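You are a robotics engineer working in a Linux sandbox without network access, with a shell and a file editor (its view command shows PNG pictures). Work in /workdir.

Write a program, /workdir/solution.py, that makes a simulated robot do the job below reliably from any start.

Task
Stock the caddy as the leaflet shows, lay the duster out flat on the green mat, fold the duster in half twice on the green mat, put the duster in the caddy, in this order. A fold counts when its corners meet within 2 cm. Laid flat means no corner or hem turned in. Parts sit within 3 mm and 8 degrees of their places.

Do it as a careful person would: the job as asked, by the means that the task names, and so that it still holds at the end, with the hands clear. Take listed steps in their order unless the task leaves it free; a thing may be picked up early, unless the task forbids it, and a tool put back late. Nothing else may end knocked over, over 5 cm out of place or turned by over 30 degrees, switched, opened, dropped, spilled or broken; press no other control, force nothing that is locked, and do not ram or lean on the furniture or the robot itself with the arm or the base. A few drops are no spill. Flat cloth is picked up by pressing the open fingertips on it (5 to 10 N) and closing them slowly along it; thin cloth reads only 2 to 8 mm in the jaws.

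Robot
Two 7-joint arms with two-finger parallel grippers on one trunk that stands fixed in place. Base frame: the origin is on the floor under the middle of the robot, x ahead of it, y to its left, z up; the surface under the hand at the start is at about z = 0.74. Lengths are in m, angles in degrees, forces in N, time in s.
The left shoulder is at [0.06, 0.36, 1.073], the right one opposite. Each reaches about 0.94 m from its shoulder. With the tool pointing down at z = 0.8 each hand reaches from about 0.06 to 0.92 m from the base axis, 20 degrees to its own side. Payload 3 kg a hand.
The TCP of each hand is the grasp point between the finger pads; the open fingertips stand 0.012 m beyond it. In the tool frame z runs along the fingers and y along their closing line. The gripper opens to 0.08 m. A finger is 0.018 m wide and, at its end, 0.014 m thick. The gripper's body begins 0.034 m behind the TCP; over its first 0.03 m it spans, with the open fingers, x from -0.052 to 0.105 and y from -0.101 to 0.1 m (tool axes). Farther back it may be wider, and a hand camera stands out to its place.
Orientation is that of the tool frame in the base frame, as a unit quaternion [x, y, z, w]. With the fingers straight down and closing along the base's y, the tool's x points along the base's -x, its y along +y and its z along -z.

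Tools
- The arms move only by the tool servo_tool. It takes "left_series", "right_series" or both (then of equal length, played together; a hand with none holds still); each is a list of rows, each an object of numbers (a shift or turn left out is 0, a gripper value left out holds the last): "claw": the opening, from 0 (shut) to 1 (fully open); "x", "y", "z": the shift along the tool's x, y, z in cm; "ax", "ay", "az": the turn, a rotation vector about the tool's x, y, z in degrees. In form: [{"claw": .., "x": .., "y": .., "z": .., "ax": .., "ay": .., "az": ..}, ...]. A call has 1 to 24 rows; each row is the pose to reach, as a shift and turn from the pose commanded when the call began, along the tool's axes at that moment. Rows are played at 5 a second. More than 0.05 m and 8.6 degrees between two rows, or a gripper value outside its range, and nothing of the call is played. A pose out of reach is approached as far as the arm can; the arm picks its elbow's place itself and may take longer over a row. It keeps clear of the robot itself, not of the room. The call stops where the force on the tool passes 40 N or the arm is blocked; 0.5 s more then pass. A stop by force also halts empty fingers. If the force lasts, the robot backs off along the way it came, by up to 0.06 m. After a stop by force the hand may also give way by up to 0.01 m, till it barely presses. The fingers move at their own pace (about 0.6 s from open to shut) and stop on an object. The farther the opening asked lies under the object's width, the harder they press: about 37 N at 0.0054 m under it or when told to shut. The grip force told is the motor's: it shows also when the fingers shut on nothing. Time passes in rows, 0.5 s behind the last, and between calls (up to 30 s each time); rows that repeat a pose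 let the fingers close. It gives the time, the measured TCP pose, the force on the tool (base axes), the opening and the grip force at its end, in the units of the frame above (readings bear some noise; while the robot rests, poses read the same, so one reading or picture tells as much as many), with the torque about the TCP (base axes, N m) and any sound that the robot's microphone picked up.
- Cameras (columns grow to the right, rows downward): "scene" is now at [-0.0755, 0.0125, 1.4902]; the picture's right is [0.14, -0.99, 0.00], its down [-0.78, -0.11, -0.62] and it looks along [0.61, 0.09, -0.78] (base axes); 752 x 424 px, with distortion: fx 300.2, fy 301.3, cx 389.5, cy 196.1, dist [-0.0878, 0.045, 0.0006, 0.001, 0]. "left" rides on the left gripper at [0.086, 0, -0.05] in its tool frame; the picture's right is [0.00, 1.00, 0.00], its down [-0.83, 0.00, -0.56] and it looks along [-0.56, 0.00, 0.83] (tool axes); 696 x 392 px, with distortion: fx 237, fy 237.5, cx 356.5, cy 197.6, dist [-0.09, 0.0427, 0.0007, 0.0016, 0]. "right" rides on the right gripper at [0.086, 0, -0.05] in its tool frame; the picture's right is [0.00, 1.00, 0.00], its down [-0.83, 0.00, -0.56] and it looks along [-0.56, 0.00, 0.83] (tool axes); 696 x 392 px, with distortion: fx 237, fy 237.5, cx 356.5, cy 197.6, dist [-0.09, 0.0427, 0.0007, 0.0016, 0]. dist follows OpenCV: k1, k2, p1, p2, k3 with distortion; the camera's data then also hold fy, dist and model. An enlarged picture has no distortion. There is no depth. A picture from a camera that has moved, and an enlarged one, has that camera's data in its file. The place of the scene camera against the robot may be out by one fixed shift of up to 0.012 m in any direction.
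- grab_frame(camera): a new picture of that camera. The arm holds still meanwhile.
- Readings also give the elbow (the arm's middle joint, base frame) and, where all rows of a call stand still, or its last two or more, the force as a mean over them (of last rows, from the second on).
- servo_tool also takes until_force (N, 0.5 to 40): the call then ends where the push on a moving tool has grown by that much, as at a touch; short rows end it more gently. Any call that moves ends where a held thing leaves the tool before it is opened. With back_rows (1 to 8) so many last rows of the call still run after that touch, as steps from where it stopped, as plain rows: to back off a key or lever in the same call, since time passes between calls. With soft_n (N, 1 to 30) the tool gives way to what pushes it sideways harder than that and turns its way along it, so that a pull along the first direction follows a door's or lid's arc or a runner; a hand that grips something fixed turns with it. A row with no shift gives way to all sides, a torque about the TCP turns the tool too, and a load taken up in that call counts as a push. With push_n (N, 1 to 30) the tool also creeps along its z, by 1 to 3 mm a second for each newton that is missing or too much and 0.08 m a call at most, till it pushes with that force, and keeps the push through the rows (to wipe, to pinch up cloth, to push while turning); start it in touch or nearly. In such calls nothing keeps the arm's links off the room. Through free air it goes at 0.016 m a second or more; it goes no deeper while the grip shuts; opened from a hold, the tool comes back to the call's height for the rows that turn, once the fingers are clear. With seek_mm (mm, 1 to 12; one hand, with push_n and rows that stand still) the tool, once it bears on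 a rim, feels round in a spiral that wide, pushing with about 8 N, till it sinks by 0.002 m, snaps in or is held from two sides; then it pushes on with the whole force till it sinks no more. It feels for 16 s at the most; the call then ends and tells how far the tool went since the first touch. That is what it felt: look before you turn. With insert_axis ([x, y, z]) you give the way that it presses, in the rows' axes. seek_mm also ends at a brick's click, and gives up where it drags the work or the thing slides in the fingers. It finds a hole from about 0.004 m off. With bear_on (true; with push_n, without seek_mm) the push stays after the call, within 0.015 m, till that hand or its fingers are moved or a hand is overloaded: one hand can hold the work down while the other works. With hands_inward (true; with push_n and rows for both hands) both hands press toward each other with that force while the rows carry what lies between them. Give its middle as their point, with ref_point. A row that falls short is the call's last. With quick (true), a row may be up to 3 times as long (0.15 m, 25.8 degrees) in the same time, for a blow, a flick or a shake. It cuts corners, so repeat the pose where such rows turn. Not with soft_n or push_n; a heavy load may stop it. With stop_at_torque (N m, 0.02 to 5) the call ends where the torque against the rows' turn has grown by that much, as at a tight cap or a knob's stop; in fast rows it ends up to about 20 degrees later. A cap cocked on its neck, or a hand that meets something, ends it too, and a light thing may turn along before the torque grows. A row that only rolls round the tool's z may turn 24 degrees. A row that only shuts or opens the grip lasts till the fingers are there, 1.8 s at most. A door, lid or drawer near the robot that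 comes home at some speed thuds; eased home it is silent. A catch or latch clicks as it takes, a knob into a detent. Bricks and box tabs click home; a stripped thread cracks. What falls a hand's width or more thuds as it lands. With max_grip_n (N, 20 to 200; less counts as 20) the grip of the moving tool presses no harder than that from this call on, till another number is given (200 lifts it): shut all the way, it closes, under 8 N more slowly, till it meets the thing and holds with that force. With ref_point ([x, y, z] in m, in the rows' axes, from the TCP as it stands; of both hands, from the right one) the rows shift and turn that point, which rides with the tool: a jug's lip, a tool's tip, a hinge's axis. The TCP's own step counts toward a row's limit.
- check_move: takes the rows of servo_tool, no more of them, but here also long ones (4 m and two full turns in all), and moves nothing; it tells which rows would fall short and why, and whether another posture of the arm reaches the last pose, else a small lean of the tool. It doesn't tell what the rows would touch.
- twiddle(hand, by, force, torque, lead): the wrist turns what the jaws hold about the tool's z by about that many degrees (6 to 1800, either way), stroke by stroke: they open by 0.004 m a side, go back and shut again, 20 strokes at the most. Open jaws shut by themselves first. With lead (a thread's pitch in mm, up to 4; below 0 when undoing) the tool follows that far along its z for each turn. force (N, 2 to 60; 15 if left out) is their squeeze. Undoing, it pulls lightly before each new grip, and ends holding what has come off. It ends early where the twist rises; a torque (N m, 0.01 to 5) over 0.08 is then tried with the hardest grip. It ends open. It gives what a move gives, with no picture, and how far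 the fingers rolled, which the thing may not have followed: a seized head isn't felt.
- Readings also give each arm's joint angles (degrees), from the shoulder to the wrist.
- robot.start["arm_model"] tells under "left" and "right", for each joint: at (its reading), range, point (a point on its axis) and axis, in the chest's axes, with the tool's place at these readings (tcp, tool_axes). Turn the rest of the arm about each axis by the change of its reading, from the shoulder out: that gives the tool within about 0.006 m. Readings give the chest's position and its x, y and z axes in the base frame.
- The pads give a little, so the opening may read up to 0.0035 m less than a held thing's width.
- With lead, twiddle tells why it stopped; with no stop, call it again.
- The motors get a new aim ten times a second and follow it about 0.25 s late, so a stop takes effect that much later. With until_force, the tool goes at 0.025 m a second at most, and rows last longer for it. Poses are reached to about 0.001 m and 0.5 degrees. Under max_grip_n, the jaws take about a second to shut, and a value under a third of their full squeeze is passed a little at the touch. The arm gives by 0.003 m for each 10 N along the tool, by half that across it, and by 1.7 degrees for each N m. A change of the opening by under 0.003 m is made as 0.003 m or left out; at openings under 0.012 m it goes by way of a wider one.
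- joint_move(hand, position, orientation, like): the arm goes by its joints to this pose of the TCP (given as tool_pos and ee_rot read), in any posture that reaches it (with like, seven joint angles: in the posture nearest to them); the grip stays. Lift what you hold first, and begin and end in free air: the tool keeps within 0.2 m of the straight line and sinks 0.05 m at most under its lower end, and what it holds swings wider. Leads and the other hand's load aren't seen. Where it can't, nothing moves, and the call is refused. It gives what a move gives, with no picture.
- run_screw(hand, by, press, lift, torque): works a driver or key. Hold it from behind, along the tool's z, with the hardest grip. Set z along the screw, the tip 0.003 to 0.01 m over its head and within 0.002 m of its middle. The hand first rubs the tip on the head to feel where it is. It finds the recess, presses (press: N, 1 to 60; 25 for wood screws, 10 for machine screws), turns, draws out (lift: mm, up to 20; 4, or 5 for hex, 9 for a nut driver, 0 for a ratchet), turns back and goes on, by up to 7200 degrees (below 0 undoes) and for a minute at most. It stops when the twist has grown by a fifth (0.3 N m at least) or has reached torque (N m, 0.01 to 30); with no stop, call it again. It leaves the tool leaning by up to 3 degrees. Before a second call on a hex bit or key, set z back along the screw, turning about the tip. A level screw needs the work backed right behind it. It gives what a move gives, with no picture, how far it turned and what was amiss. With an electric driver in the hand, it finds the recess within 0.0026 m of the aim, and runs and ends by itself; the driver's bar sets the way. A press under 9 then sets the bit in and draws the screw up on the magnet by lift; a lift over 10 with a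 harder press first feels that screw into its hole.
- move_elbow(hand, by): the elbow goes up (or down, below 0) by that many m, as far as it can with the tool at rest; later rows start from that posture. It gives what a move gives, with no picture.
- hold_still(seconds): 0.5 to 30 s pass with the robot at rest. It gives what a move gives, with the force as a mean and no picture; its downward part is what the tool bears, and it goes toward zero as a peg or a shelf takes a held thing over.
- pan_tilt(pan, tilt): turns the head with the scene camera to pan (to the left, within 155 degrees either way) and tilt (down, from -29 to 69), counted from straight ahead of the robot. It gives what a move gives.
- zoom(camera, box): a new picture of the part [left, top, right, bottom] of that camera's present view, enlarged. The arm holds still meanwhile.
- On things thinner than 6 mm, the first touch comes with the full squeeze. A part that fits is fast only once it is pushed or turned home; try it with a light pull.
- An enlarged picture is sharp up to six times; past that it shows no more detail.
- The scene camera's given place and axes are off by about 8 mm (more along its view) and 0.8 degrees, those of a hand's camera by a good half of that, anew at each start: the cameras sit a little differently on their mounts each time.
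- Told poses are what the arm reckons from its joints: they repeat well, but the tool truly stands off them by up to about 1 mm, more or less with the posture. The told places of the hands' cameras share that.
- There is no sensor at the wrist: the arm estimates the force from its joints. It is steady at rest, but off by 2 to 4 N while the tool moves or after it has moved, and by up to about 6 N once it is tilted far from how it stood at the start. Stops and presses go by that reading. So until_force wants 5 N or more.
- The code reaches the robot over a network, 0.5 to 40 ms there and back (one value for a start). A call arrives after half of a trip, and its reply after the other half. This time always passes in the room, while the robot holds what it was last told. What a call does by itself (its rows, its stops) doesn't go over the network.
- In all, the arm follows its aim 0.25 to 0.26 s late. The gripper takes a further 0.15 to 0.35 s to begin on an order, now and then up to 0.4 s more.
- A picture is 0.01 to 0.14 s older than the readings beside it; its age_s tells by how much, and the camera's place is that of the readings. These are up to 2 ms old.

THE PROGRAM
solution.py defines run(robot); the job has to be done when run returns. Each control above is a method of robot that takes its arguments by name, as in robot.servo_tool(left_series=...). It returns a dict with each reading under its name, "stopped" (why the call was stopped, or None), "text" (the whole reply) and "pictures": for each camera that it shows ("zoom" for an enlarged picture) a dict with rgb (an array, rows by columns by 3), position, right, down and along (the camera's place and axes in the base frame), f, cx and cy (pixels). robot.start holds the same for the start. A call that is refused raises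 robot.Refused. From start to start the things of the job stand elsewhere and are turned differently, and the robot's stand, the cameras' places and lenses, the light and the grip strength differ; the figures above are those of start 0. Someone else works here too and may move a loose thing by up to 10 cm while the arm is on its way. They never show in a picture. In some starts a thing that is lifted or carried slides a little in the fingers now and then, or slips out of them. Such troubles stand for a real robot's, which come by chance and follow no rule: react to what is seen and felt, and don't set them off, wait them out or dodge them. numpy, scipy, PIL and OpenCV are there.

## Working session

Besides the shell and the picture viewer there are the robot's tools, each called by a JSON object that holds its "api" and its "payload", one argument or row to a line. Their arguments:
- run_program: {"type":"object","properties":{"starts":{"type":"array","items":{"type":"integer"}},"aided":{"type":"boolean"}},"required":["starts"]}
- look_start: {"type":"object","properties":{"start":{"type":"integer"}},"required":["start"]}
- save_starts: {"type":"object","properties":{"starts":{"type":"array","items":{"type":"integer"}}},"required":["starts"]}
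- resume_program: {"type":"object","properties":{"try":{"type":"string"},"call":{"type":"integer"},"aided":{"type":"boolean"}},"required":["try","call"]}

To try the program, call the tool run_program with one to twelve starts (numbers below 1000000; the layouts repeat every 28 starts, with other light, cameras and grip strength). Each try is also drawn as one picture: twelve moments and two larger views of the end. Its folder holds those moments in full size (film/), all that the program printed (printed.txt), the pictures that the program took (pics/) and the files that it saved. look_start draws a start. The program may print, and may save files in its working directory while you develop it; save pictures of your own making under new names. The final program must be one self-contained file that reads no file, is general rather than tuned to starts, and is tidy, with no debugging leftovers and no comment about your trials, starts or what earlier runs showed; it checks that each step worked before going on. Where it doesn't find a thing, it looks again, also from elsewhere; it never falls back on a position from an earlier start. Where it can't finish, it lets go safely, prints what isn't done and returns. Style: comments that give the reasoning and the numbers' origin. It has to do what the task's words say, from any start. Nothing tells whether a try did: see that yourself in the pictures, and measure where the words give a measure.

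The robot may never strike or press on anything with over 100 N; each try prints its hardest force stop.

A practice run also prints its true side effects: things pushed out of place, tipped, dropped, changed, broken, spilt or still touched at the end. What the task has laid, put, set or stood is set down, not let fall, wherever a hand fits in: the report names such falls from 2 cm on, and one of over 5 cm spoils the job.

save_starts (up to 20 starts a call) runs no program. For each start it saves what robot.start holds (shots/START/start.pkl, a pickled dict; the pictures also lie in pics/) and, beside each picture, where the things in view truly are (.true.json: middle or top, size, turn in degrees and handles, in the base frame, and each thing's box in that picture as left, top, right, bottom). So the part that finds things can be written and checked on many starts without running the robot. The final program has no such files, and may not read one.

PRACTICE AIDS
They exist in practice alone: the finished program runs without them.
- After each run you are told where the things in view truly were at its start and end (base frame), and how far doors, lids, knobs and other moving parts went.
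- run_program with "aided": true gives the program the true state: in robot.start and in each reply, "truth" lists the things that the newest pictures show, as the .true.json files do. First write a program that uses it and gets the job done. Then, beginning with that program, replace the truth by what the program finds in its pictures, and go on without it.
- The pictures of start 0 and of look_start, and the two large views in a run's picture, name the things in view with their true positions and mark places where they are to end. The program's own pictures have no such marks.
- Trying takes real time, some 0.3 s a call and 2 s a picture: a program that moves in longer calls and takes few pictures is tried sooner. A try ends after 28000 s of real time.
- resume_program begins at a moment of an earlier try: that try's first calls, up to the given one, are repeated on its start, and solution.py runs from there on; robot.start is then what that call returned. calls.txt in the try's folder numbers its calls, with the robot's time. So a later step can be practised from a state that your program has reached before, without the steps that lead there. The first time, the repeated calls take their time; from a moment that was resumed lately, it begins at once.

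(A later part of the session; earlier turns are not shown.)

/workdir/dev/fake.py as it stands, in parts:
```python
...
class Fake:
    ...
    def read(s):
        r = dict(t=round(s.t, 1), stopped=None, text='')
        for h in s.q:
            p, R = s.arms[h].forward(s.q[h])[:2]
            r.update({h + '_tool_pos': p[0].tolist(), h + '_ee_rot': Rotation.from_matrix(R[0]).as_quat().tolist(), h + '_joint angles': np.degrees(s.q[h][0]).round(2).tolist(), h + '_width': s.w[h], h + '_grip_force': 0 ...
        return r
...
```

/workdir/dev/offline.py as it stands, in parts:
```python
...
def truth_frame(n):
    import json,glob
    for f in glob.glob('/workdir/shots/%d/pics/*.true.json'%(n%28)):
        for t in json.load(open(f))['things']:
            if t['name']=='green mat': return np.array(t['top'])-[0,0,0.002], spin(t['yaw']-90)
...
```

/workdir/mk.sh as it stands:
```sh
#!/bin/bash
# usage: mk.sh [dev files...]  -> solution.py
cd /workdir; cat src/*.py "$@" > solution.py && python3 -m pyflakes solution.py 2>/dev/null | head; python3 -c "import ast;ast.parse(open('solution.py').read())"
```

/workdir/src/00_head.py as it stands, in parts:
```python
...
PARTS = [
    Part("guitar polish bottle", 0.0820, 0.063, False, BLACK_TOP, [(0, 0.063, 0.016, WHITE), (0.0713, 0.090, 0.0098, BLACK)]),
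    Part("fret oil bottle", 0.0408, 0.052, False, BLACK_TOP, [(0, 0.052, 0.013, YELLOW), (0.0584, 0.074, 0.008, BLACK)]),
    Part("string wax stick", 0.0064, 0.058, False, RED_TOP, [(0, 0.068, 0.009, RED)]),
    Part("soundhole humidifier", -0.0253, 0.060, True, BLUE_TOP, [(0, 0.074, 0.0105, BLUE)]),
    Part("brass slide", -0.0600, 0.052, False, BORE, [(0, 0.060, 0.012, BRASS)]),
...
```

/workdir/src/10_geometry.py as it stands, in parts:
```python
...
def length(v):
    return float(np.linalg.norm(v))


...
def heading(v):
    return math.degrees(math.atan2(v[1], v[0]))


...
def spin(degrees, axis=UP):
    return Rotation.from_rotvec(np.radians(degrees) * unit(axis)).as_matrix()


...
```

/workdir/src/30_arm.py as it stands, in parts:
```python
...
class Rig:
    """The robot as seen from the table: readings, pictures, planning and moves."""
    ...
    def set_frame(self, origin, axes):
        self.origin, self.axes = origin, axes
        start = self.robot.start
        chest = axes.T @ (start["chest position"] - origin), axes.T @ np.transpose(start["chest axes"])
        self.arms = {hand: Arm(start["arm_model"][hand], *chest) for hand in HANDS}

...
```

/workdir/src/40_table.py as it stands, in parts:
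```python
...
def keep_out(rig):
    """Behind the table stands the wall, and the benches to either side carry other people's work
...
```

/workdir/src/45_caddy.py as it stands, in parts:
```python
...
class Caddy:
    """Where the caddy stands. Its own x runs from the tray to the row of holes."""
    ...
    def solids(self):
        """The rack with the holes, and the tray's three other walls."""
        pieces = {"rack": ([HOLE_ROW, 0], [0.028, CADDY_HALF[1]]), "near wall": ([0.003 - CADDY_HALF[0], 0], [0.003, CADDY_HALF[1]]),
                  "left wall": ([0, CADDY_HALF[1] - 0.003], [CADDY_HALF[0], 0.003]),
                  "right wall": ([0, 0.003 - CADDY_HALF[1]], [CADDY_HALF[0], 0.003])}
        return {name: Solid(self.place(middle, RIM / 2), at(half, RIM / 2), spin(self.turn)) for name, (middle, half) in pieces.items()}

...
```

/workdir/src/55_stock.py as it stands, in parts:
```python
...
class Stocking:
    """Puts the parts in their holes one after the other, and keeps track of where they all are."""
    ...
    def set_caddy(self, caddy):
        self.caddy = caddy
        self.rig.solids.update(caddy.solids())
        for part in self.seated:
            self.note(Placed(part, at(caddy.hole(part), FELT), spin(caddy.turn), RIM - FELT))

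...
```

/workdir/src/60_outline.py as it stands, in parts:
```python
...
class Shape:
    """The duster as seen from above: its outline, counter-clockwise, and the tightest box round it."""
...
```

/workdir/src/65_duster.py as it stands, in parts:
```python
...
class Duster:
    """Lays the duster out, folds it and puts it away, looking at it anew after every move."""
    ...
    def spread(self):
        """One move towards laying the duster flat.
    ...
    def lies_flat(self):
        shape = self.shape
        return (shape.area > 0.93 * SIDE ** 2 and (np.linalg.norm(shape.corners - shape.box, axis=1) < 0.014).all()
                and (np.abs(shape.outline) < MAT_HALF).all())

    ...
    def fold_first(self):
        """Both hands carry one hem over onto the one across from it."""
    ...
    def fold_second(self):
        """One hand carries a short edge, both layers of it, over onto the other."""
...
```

```bash
cd /workdir && ./mk.sh && cat > dev/t20.py <<'E'
exec(open('/workdir/dev/offline.py').read())
import time, fake
def poly(P):
    P=np.array(P,float); return Shape(np.concatenate([np.linspace(P[i-1],P[i],int(length(P[i]-P[i-1])*1000),endpoint=False) for i in range(len(P))]),True)
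for n in map(int,sys.argv[1:]):
    F=fake.Fake(n,S); rig=Rig(F); rig.set_frame(*truth_frame(n)); keep_out(rig); rig.solids.pop('unseen')
    s=Stocking(rig,'left'); s.seated=list(PARTS); s.set_caddy(Caddy([0.01,0.306],0)); d=Duster(rig,s)
    d.look=lambda e: None; d.unmoved=lambda *a: True; d.has_cloth=lambda h: True
    _c=d.choose
    def ch(o,p):
        t=time.time(); r=_c(o,p); print('   choose',len(o),'cost %.1f'%r[0],[(h,(path[0][0][:2]*1000).round().tolist(),round(heading(path[0][1][:,0])),(path[-3][0][:2]*1000).round().tolist()) for h,path,q in r[2]],'%.1fs'%(time.time()-t)); return r
    d.choose=ch; print(n)
    d.shape=poly([[.2,-.02],[.25,-.1],[.38,-.08],[.33,.04]]); d.spread(); print('  heap',d.trail)
    R=spin(d.trail)[:2,:2]
    d.shape=poly(np.array([[-.17,0],[.08,-.08],[.17,0],[.08,.08]])@R.T+[.03,-.02]); d.spread(); print('  ends',d.trail)
    R=spin(d.trail)[:2,:2]
    d.shape=poly(np.array([[-.08,.17],[-.08,-.17],[.09,0]])@R.T); d.spread(); print('  tri',d.trail)
    R=spin(d.trail)[:2,:2]
    d.shape=poly(np.array([[-1,1],[-1,-1],[1,-1],[1,1]])*.124@R.T); d.spread(); print('  sq',d.trail,d.lies_flat()); d.fold_first()
    d.shape=poly(np.array([[-1,1],[-1,-1],[0,-1],[0,1]])*.124@R.T); d.fold_second(); print('  t',F.t,F.short[:5])
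E
python3 dev/t20.py 0 23 & python3 dev/t20.py 4 14 > /tmp/o2; wait; cat /tmp/o2
```

```text
0
   choose 78 cost 48.9 [('left', [219.0, -26.0], -17, [75.0, 130.0])] 0.8s
   choose 70 cost 0.3 [('right', [258.0, -82.0], -115, [-90.0, 75.0])] 0.7s
  heap 330
   choose 76 cost 9.6 [('left', [-100.0, 55.0], 150, [-140.0, 112.0]), ('right', [160.0, -95.0], 150, [10.0, -147.0])] 1.8s
  ends 390
   choose 66 cost 28.4 [('right', [1.0, -165.0], -105, [-118.0, 90.0]), ('left', [54.0, 33.0], -105, [84.0, 122.0])] 1.5s
   choose 66 cost 24.6 [('right', [55.0, 30.0], 165, [84.0, -122.0]), ('left', [-142.0, 83.0], 165, [-118.0, -90.0])] 1.5s
   choose 70 cost 9.5 [('left', [-144.0, 90.0], 120, [-140.0, 112.0]), ('right', [6.0, -170.0], 120, [10.0, -147.0])] 1.6s
  tri 390
   choose 68 cost 30.8 [('right', [143.0, -40.0], -60, [-127.0, -85.0]), ('left', [38.0, 143.0], 120, [-128.0, 126.0])] 1.5s
   choose 80 cost 19.2 [('left', [40.0, 150.0], 75, [-143.0, 117.0]), ('right', [-40.0, -150.0], -105, [13.0, -152.0])] 1.7s
   choose 78 cost 11.7 [('left', [150.0, -40.0], -16, [0.0, 150.0])] 0.7s
   choose 78 cost 0.1 [('left', [-150.0, 40.0], 164, [-75.0, -130.0])] 0.7s
  sq 420 False
   choose 4 cost 1.5 [('left', [40.0, 143.0], -150, [138.0, -26.0]), ('right', [-144.0, 37.0], -150, [-46.0, -132.0])] 0.5s
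   choose 2 cost 1.9 [('left', [-3.0, -118.0], -150, [-98.0, 46.0])] 0.2s
  t 184.99999999999847 []
23
   choose 78 cost 48.9 [('left', [219.0, -26.0], -17, [75.0, 130.0])] 0.7s
   choose 70 cost 1.5 [('left', [258.0, -82.0], -115, [210.0, -75.0])] 0.7s
  heap 510
   choose 73 cost 42.9 [('right', [-100.0, 55.0], -30, [-92.0, -140.0]), ('left', [160.0, -95.0], 150, [167.0, 10.0])] 1.7s
   choose 74 cost 0.6 [('right', [-100.0, 55.0], -30, [150.0, -40.0])] 0.7s
  ends 180
   choose 88 cost 46.5 [('left', [81.0, 143.0], -135, [84.0, 122.0]), ('right', [-63.0, -1.0], -135, [-118.0, 90.0])] 1.9s
   choose 88 cost 83.4 [('left', [-63.0, 1.0], 135, [82.0, 88.0]), ('right', [81.0, -143.0], -45, [-122.0, 87.0])] 2.0s
   choose 78 cost 58.4 [('left', [80.0, 150.0], -90, [167.0, 10.0]), ('right', [80.0, -150.0], -90, [-92.0, -140.0])] 1.8s
   choose 72 cost 0.6 [('right', [-70.0, 0.0], 180, [170.0, -75.0])] 0.7s
  tri 510
   choose 68 cost 43.8 [('left', [-38.0, 143.0], -120, [87.0, 123.0]), ('right', [-143.0, -39.0], -120, [-121.0, 90.0])] 1.5s
   choose 77 cost 40.5 [('left', [150.0, 40.0], -165, [172.0, 13.0]), ('right', [-150.0, -40.0], 15, [-97.0, -143.0])] 1.8s
   choose 78 cost 0.6 [('right', [-138.0, -29.0], 170, [170.0, -75.0])] 1.1s
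  sq 510 False
   choose 4 cost 33.7 [('right', [37.0, -144.0], -120, [-132.0, -46.0]), ('left', [143.0, 40.0], -120, [-26.0, 138.0])] 0.5s
   choose 2 cost 8.2 [('left', [104.0, 56.0], 150, [9.0, -108.0])] 0.2s
  t 145.30000000000032 []
4
   choose 78 cost 49.1 [('right', [219.0, -26.0], -17, [150.0, 0.0])] 0.8s
   choose 70 cost 0.3 [('right', [258.0, -82.0], -115, [170.0, -75.0])] 0.7s
  heap 510
   choose 73 cost 42.2 [('left', [-100.0, 55.0], 150, [-150.0, 95.0]), ('right', [160.0, -95.0], 150, [150.0, 95.0])] 1.7s
   choose 74 cost 0.7 [('right', [-100.0, 55.0], 150, [170.0, -75.0])] 0.7s
  ends 510
   choose 66 cost 52.9 [('right', [142.0, 83.0], -165, [82.0, -87.0]), ('left', [-55.0, 30.0], -165, [-122.0, -88.0])] 1.5s
   choose 66 cost 24.4 [('left', [-54.0, 33.0], 105, [-122.0, -88.0]), ('right', [-1.0, -165.0], 105, [82.0, -87.0])] 1.4s
   choose 74 cost 401.1 [('right', [144.0, 90.0], -120, [150.0, 35.0]), ('left', [-6.0, -170.0], -120, [-150.0, 35.0])] 1.7s
   choose 74 cost 0.7 [('right', [-61.0, 35.0], 150, [170.0, -75.0])] 0.7s
  tri 510
   choose 68 cost 33.5 [('left', [-38.0, 143.0], 60, [-125.0, -88.0]), ('right', [-143.0, -39.0], -120, [85.0, -88.0])] 1.5s
   choose 77 cost 39.8 [('right', [150.0, 40.0], -165, [155.0, -115.0]), ('left', [-150.0, -40.0], -165, [-155.0, -115.0])] 1.7s
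   choose 78 cost 4.0 [('right', [-138.0, -29.0], 170, [-0.0, -150.0])] 0.7s
  sq 510 False
   choose 4 cost 63.5 [('right', [144.0, 37.0], -30, [46.0, -132.0]), ('left', [-40.0, 143.0], 150, [-138.0, -26.0])] 0.5s
   choose 2 cost 8.2 [('right', [104.0, 56.0], -30, [9.0, -108.0])] 0.2s
  t 115.40000000000083 [(86.9, 'right', 0.018), (87.8, 'right', 0.011), (88.0, 'right', 0.018), (88.9, 'right', 0.011), (89.1, 'right', 0.018)]
14
   choose 78 cost 48.9 [('left', [219.0, -26.0], 163, [75.0, 130.0])] 0.7s
   choose 70 cost 0.3 [('left', [258.0, -82.0], -115, [170.0, -75.0])] 0.7s
  heap 510
   choose 73 cost 22.1 [('left', [-100.0, 55.0], 150, [30.0, 167.0]), ('right', [160.0, -95.0], 150, [180.0, -92.0])] 1.6s
   choose 74 cost 0.6 [('right', [-100.0, 55.0], -30, [150.0, -40.0])] 0.7s
  ends 180
   choose 88 cost 28.2 [('left', [81.0, 143.0], -135, [-128.0, 122.0]), ('right', [-63.0, -1.0], -135, [-128.0, -82.0])] 1.8s
   choose 88 cost 50.2 [('left', [-63.0, 1.0], 135, [-128.0, 102.0]), ('right', [81.0, -143.0], -45, [-128.0, -102.0])] 1.8s
   choose 78 cost 41.3 [('left', [80.0, 150.0], 90, [30.0, 167.0]), ('right', [80.0, -150.0], -90, [180.0, -92.0])] 1.9s
   choose 72 cost 0.6 [('left', [-70.0, 0.0], 180, [170.0, -75.0])] 0.7s
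  tri 510
   choose 68 cost 28.1 [('left', [-38.0, 143.0], -120, [-127.0, 125.0]), ('right', [-143.0, -39.0], -120, [-128.0, -85.0])] 1.6s
   choose 77 cost 39.4 [('left', [150.0, 40.0], -165, [172.0, 13.0]), ('right', [-150.0, -40.0], -165, [-97.0, -143.0])] 1.7s
   choose 78 cost 0.6 [('right', [-138.0, -29.0], 170, [170.0, -75.0])] 0.7s
  sq 510 False
   choose 4 cost 33.7 [('right', [37.0, -144.0], -120, [-132.0, -46.0]), ('left', [143.0, 40.0], -120, [-26.0, 138.0])] 0.5s
   choose 2 cost 8.2 [('left', [104.0, 56.0], 150, [9.0, -108.0])] 0.2s
  t 162.79999999999953 []
```

```bash
cd /workdir && ls src dev && wc -l src/*.py && cat mk.sh && cat src/00_head.py src/10_geometry.py src/20_camera.py
```

```text
dev:
c0.py
c1.py
c2.py
cal021.pkl
dbg.py
e1.py
e2.py
e3.py
e4.py
e5.py
e6.py
e7.py
e8.py
e9.py
fake.py
heaps.py
k0.py
k1.py
offline.py
s1.py
s2.py
s3.py
s4.py
t1.py
t10.py
t11.py
t12.py
t13.py
t2.py
t20.py
t3.py
t4.py
t5.py
t6.py
t7.py
t8.py
t9.py
xlib.py

src:
00_head.py
10_geometry.py
20_camera.py
30_arm.py
40_table.py
45_caddy.py
50_parts.py
55_stock.py
60_outline.py
65_duster.py
   70 src/00_head.py
   67 src/10_geometry.py
   94 src/20_camera.py
  314 src/30_arm.py
  109 src/40_table.py
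  142 src/45_caddy.py
  232 src/50_parts.py
  326 src/55_stock.py
  107 src/60_outline.py
  260 src/65_duster.py
 1721 total
#!/bin/bash
# usage: mk.sh [dev files...]  -> solution.py
cd /workdir; cat src/*.py "$@" > solution.py && python3 -m pyflakes solution.py 2>/dev/null | head; python3 -c "import ast;ast.parse(open('solution.py').read())"
"""Stock the guitar care caddy, then lay out, fold and stow the duster.

Everything is worked out in the table's frame: its origin lies on the table top under the middle
of the green mat, x points away from the robot, y towards the caddy and z up. Lengths are in m and
angles in degrees, except that joint angles are in radians.
"""
import itertools
import math
from collections import namedtuple

import cv2
import numpy as np
from scipy import ndimage
from scipy.optimize import least_squares
from scipy.spatial.transform import Rotation, Slerp

HANDS = ("left", "right")
UP = np.array([0.0, 0.0, 1.0])

# From the robot's description.
TABLE_HEIGHT = 0.74
FULL_OPENING = 0.08
TIP = 0.012                                   # the fingertips stand this far beyond the TCP
CAMERA = np.array([0.086, 0.0, -0.05])        # a hand's camera in the tool frame
ROW_SHIFT, ROW_TURN, ROWS = 0.045, 7.8, 24    # a little under the limits of servo_tool

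# Sizes of the things of the job, measured in close pictures and by touch.
MAT_HALF = np.array([0.16, 0.17])
MAT_TOP = 0.002
TABLE_EDGES = np.array([-0.18, -0.185])       # the near one and the right one
RIM = 0.03                                    # height of the caddy
FELT = 0.006                                  # height of the caddy's floor
CADDY_HALF = np.array([0.128, 0.105])
SIDE = 0.25                                   # the duster is a square


class Unfinished(Exception):
    """A step of the job can't be done."""


# Colours relative to the grey of the table under the same light.
WHITE, BLACK, GRAPHITE = (1.2, 1.15, 1.1), (0.27, 0.26, 0.26), (0.42, 0.42, 0.43)
YELLOW, BRASS, RED, BLUE = (1.1, 0.85, 0.28), (0.8, 0.63, 0.3), (0.8, 0.3, 0.27), (0.33, 0.5, 0.8)
BLACK_TOP, WHITE_TOP = (BLACK, (0.48, 0.48, 0.48)), (WHITE, (1.6, 1.55, 1.5))
RED_TOP, BLUE_TOP = (RED, (1.3, 0.68, 0.64)), (BLUE, (0.6, 0.85, 1.25))
BORE = (0.19, 0.11, 0.03), (0.2, 0.17, 0.11), (0.6, 0.6, 0.6)

# The parts in the leaflet's order, which fills the row of holes from left to right. `hole` is the
# place along that row, `grip` the TCP's height over the part's foot, `top` the colours of its upper
# end, and `sections` its body and cap as (from height, to height, half width, colour).
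Part = namedtuple("Part", "name hole grip square top sections")
PARTS = [
    Part("guitar polish bottle", 0.0820, 0.063, False, BLACK_TOP, [(0, 0.063, 0.016, WHITE), (0.0713, 0.090, 0.0098, BLACK)]),
    Part("fret oil bottle", 0.0408, 0.052, False, BLACK_TOP, [(0, 0.052, 0.013, YELLOW), (0.0584, 0.074, 0.008, BLACK)]),
    Part("string wax stick", 0.0064, 0.058, False, RED_TOP, [(0, 0.068, 0.009, RED)]),
    Part("soundhole humidifier", -0.0253, 0.060, True, BLUE_TOP, [(0, 0.074, 0.0105, BLUE)]),
    Part("brass slide", -0.0600, 0.052, False, BORE, [(0, 0.060, 0.012, BRASS)]),
    Part("graphite tube", -0.0917, 0.056, False, WHITE_TOP, [(0, 0.038, 0.0075, GRAPHITE), (0.0426, 0.054, 0.0047, WHITE)]),
]
HOLE_ROW = 0.100                              # from the caddy's middle towards its far end
PLAY = 0.001                                  # a hole is this much wider than its part, each side


def girth(part):
    """Half the part's width."""
    return part.sections[0][2]


def stature(part):
    return part.sections[-1][1]

# ---------------------------------------------------------------------------------- geometry

def unit(v):
    return np.asarray(v, float) / np.linalg.norm(v)


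def length(v):
    return float(np.linalg.norm(v))


def at(xy, z):
    return np.array([xy[0], xy[1], z], float)


def way(degrees):
    return np.array([math.cos(math.radians(degrees)), math.sin(math.radians(degrees))])


def heading(v):
    return math.degrees(math.atan2(v[1], v[0]))


def leftward(v):
    return np.array([-v[1], v[0]])


def wrap(degrees, period=360):
    return (degrees + period / 2) % period - period / 2


def spin(degrees, axis=UP):
    return Rotation.from_rotvec(np.radians(degrees) * unit(axis)).as_matrix()


def angle_between(a, b):
    return math.degrees(Rotation.from_matrix(a.T @ b).magnitude())


def downward(side, lean=0.0):
    """Tool axes with the fingers down and the camera towards the heading `side`.

    `lean` tips the fingers towards the camera's side. It turns about the closing line, so both
    fingers stay level and can still grip an upright thing or press on the mat together."""
    return spin(side) @ spin(-lean, [0, 1, 0]) @ np.diag([1.0, -1.0, -1.0])


class Solid:
    """A box, or a cylinder along its third axis, that the arms keep clear of."""

    def __init__(self, centre, half, axes=np.eye(3), rod=False):
        self.centre, self.half, self.axes, self.rod = np.array(centre), np.array(half), axes, rod

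    def distance(self, points):
        local = np.abs((points - self.centre) @ self.axes)
        if self.rod:
            local[..., 0] = local[..., 1] = np.hypot(local[..., 0], local[..., 1])
        out = local - self.half
        if self.rod:
            out = out[..., 1:]
        return np.linalg.norm(np.maximum(out, 0), axis=-1) + np.minimum(out.max(-1), 0)


def block(x, y, top):
    """The box that stands on the table between these x and these y."""
    return Solid([np.mean(x), np.mean(y), top / 2], [np.ptp(x) / 2, np.ptp(y) / 2, top / 2])


# ----------------------------------------------------------------------------------- cameras

class View:
    """A picture with its camera's place and axes (right, down, along) and the table's grey in it."""

    def __init__(self, camera, picture, position, axes, grey, opening):
        self.camera, self.picture, self.position, self.axes, self.grey = camera, picture, position, axes, grey
        self.rgb = np.asarray(picture["rgb"], np.float32)
        self.focal = np.array([picture["f"], picture.get("fy", picture["f"])])
        self.middle = np.array([picture["cx"], picture["cy"]])
        self.dist = picture.get("dist", [0.0] * 5)
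        self.shades = np.log(cv2.GaussianBlur(self.rgb, (0, 0), 0.6) / np.float32(grey) + 0.08)
        self.likenesses = {}
        self.opening = opening

    def pixels(self, points):
        """Where the points show in the picture, and whether they do."""
        local = (np.asarray(points) - self.position) @ self.axes
        depth = np.maximum(local[..., 2], 1e-3)
        x, y = local[..., 0] / depth, local[..., 1] / depth
        k1, k2, p1, p2 = self.dist[:4]
        r2 = x * x + y * y
        k = 1 + k1 * r2 + k2 * r2 * r2
        uv = np.stack([x * k + 2 * p1 * x * y + p2 * (r2 + 2 * x * x),
                       y * k + p1 * (r2 + 2 * y * y) + 2 * p2 * x * y], -1) * self.focal + self.middle
        seen = (local[..., 2] > 0.02) & (uv >= 0).all(-1) & (uv <= np.array(self.rgb.shape[1::-1]) - 1).all(-1)
        if self.camera in HANDS:
            # The fingers, 0.105 from the camera, begin 17 degrees below its axis, and the body at 37.
            seen &= y < np.where(np.abs(x) < self.opening / 2 / 0.105, math.tan(math.radians(36)), math.tan(math.radians(15.5)))
        return uv, seen

    def colours(self, points, image=None):
        """The colours at these points (or the values of another image of the same size)."""
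        image = self.rgb if image is None else image
        uv, seen = self.pixels(points)
        layers = image.reshape(image.shape[:2] + (-1,))
        values = np.stack([ndimage.map_coordinates(layers[..., i], [uv[..., 1], uv[..., 0]], order=1, mode="nearest")
                           for i in range(layers.shape[2])], -1)
        return (values if image.ndim == 3 else values[..., 0]), seen

    def likeness(self, colour):
        """From 0 to 1 for each pixel. Shade changes brightness far more than hue, so hue counts more."""
        if colour not in self.likenesses:
            off = self.shades - np.log(np.float32(colour) + 0.08)
            light = off.mean(-1)
            hue = np.linalg.norm(off - light[..., None], axis=-1)
            coloured = np.ptp(colour) > 0.2 * max(colour)
            self.likenesses[colour] = 1 / (1 + (light / (0.55 if coloured else 0.35)) ** 4 + (hue / (0.22 if coloured else 0.1)) ** 4)
        return self.likenesses[colour]


def level_grid(centre, half, z, step):
    """Points on a level plane; rows run along x and columns along y."""
    half = np.broadcast_to(half, 2)
    x, y = (centre[i] + np.arange(-round(half[i] / step), round(half[i] / step) + 1) * step for i in (0, 1))
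    return np.stack(np.broadcast_arrays(x[:, None], y[None, :], z), -1).astype(float)


def blobs(mask):
    """The connected parts of a mask, largest first."""
    labels, count = ndimage.label(mask)
    order = np.argsort(-np.bincount(labels.ravel(), minlength=count + 1)[1:])
    return (labels == i + 1 for i in order)


def edge_offsets(view, points, normals, reach, signal, contrast, run=0.003):
    """How far along its normal from each point `signal` of the colour falls; NaN where it doesn't.

    The profile is averaged over `run` either way along the edge, against the grain of the picture."""
    steps = np.linspace(-reach, reach, 41)
    along = np.cross(normals, UP)[:, None, None] * np.linspace(-run, run, 5)[None, None, :, None]
    rgb, seen = view.colours(points[:, None, None] + normals[:, None, None] * steps[None, :, None, None] + along)
    profiles = signal(rgb).mean(2)
    offsets = np.full(len(points), np.nan)
    for i, profile in enumerate(profiles):
        inside, outside = np.median(profile[:7]), np.median(profile[-7:])
        level = profile - (inside + outside) / 2
        falls = np.flatnonzero((level[:-1] > 0) & (level[1:] <= 0))
        if seen[i].all() and inside - outside > contrast and len(falls) == 1:
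            j = falls[0]
            offsets[i] = steps[j] + (steps[1] - steps[0]) * level[j] / (level[j] - level[j + 1])
    return offsets


def greenness(rgb):
    """High on the mat, and about nil on all that borders on it: grey table, wood, floor, duster."""
    return np.maximum(0, 2 * rgb[..., 1] - rgb[..., 0] - np.maximum(rgb[..., 0], rgb[..., 2]))


def soften(misses):
    """Residuals whose squares grow ever more slowly beyond 1, so that stray points count little."""
    return np.sign(misses) * np.sqrt(np.log1p(misses ** 2))
```

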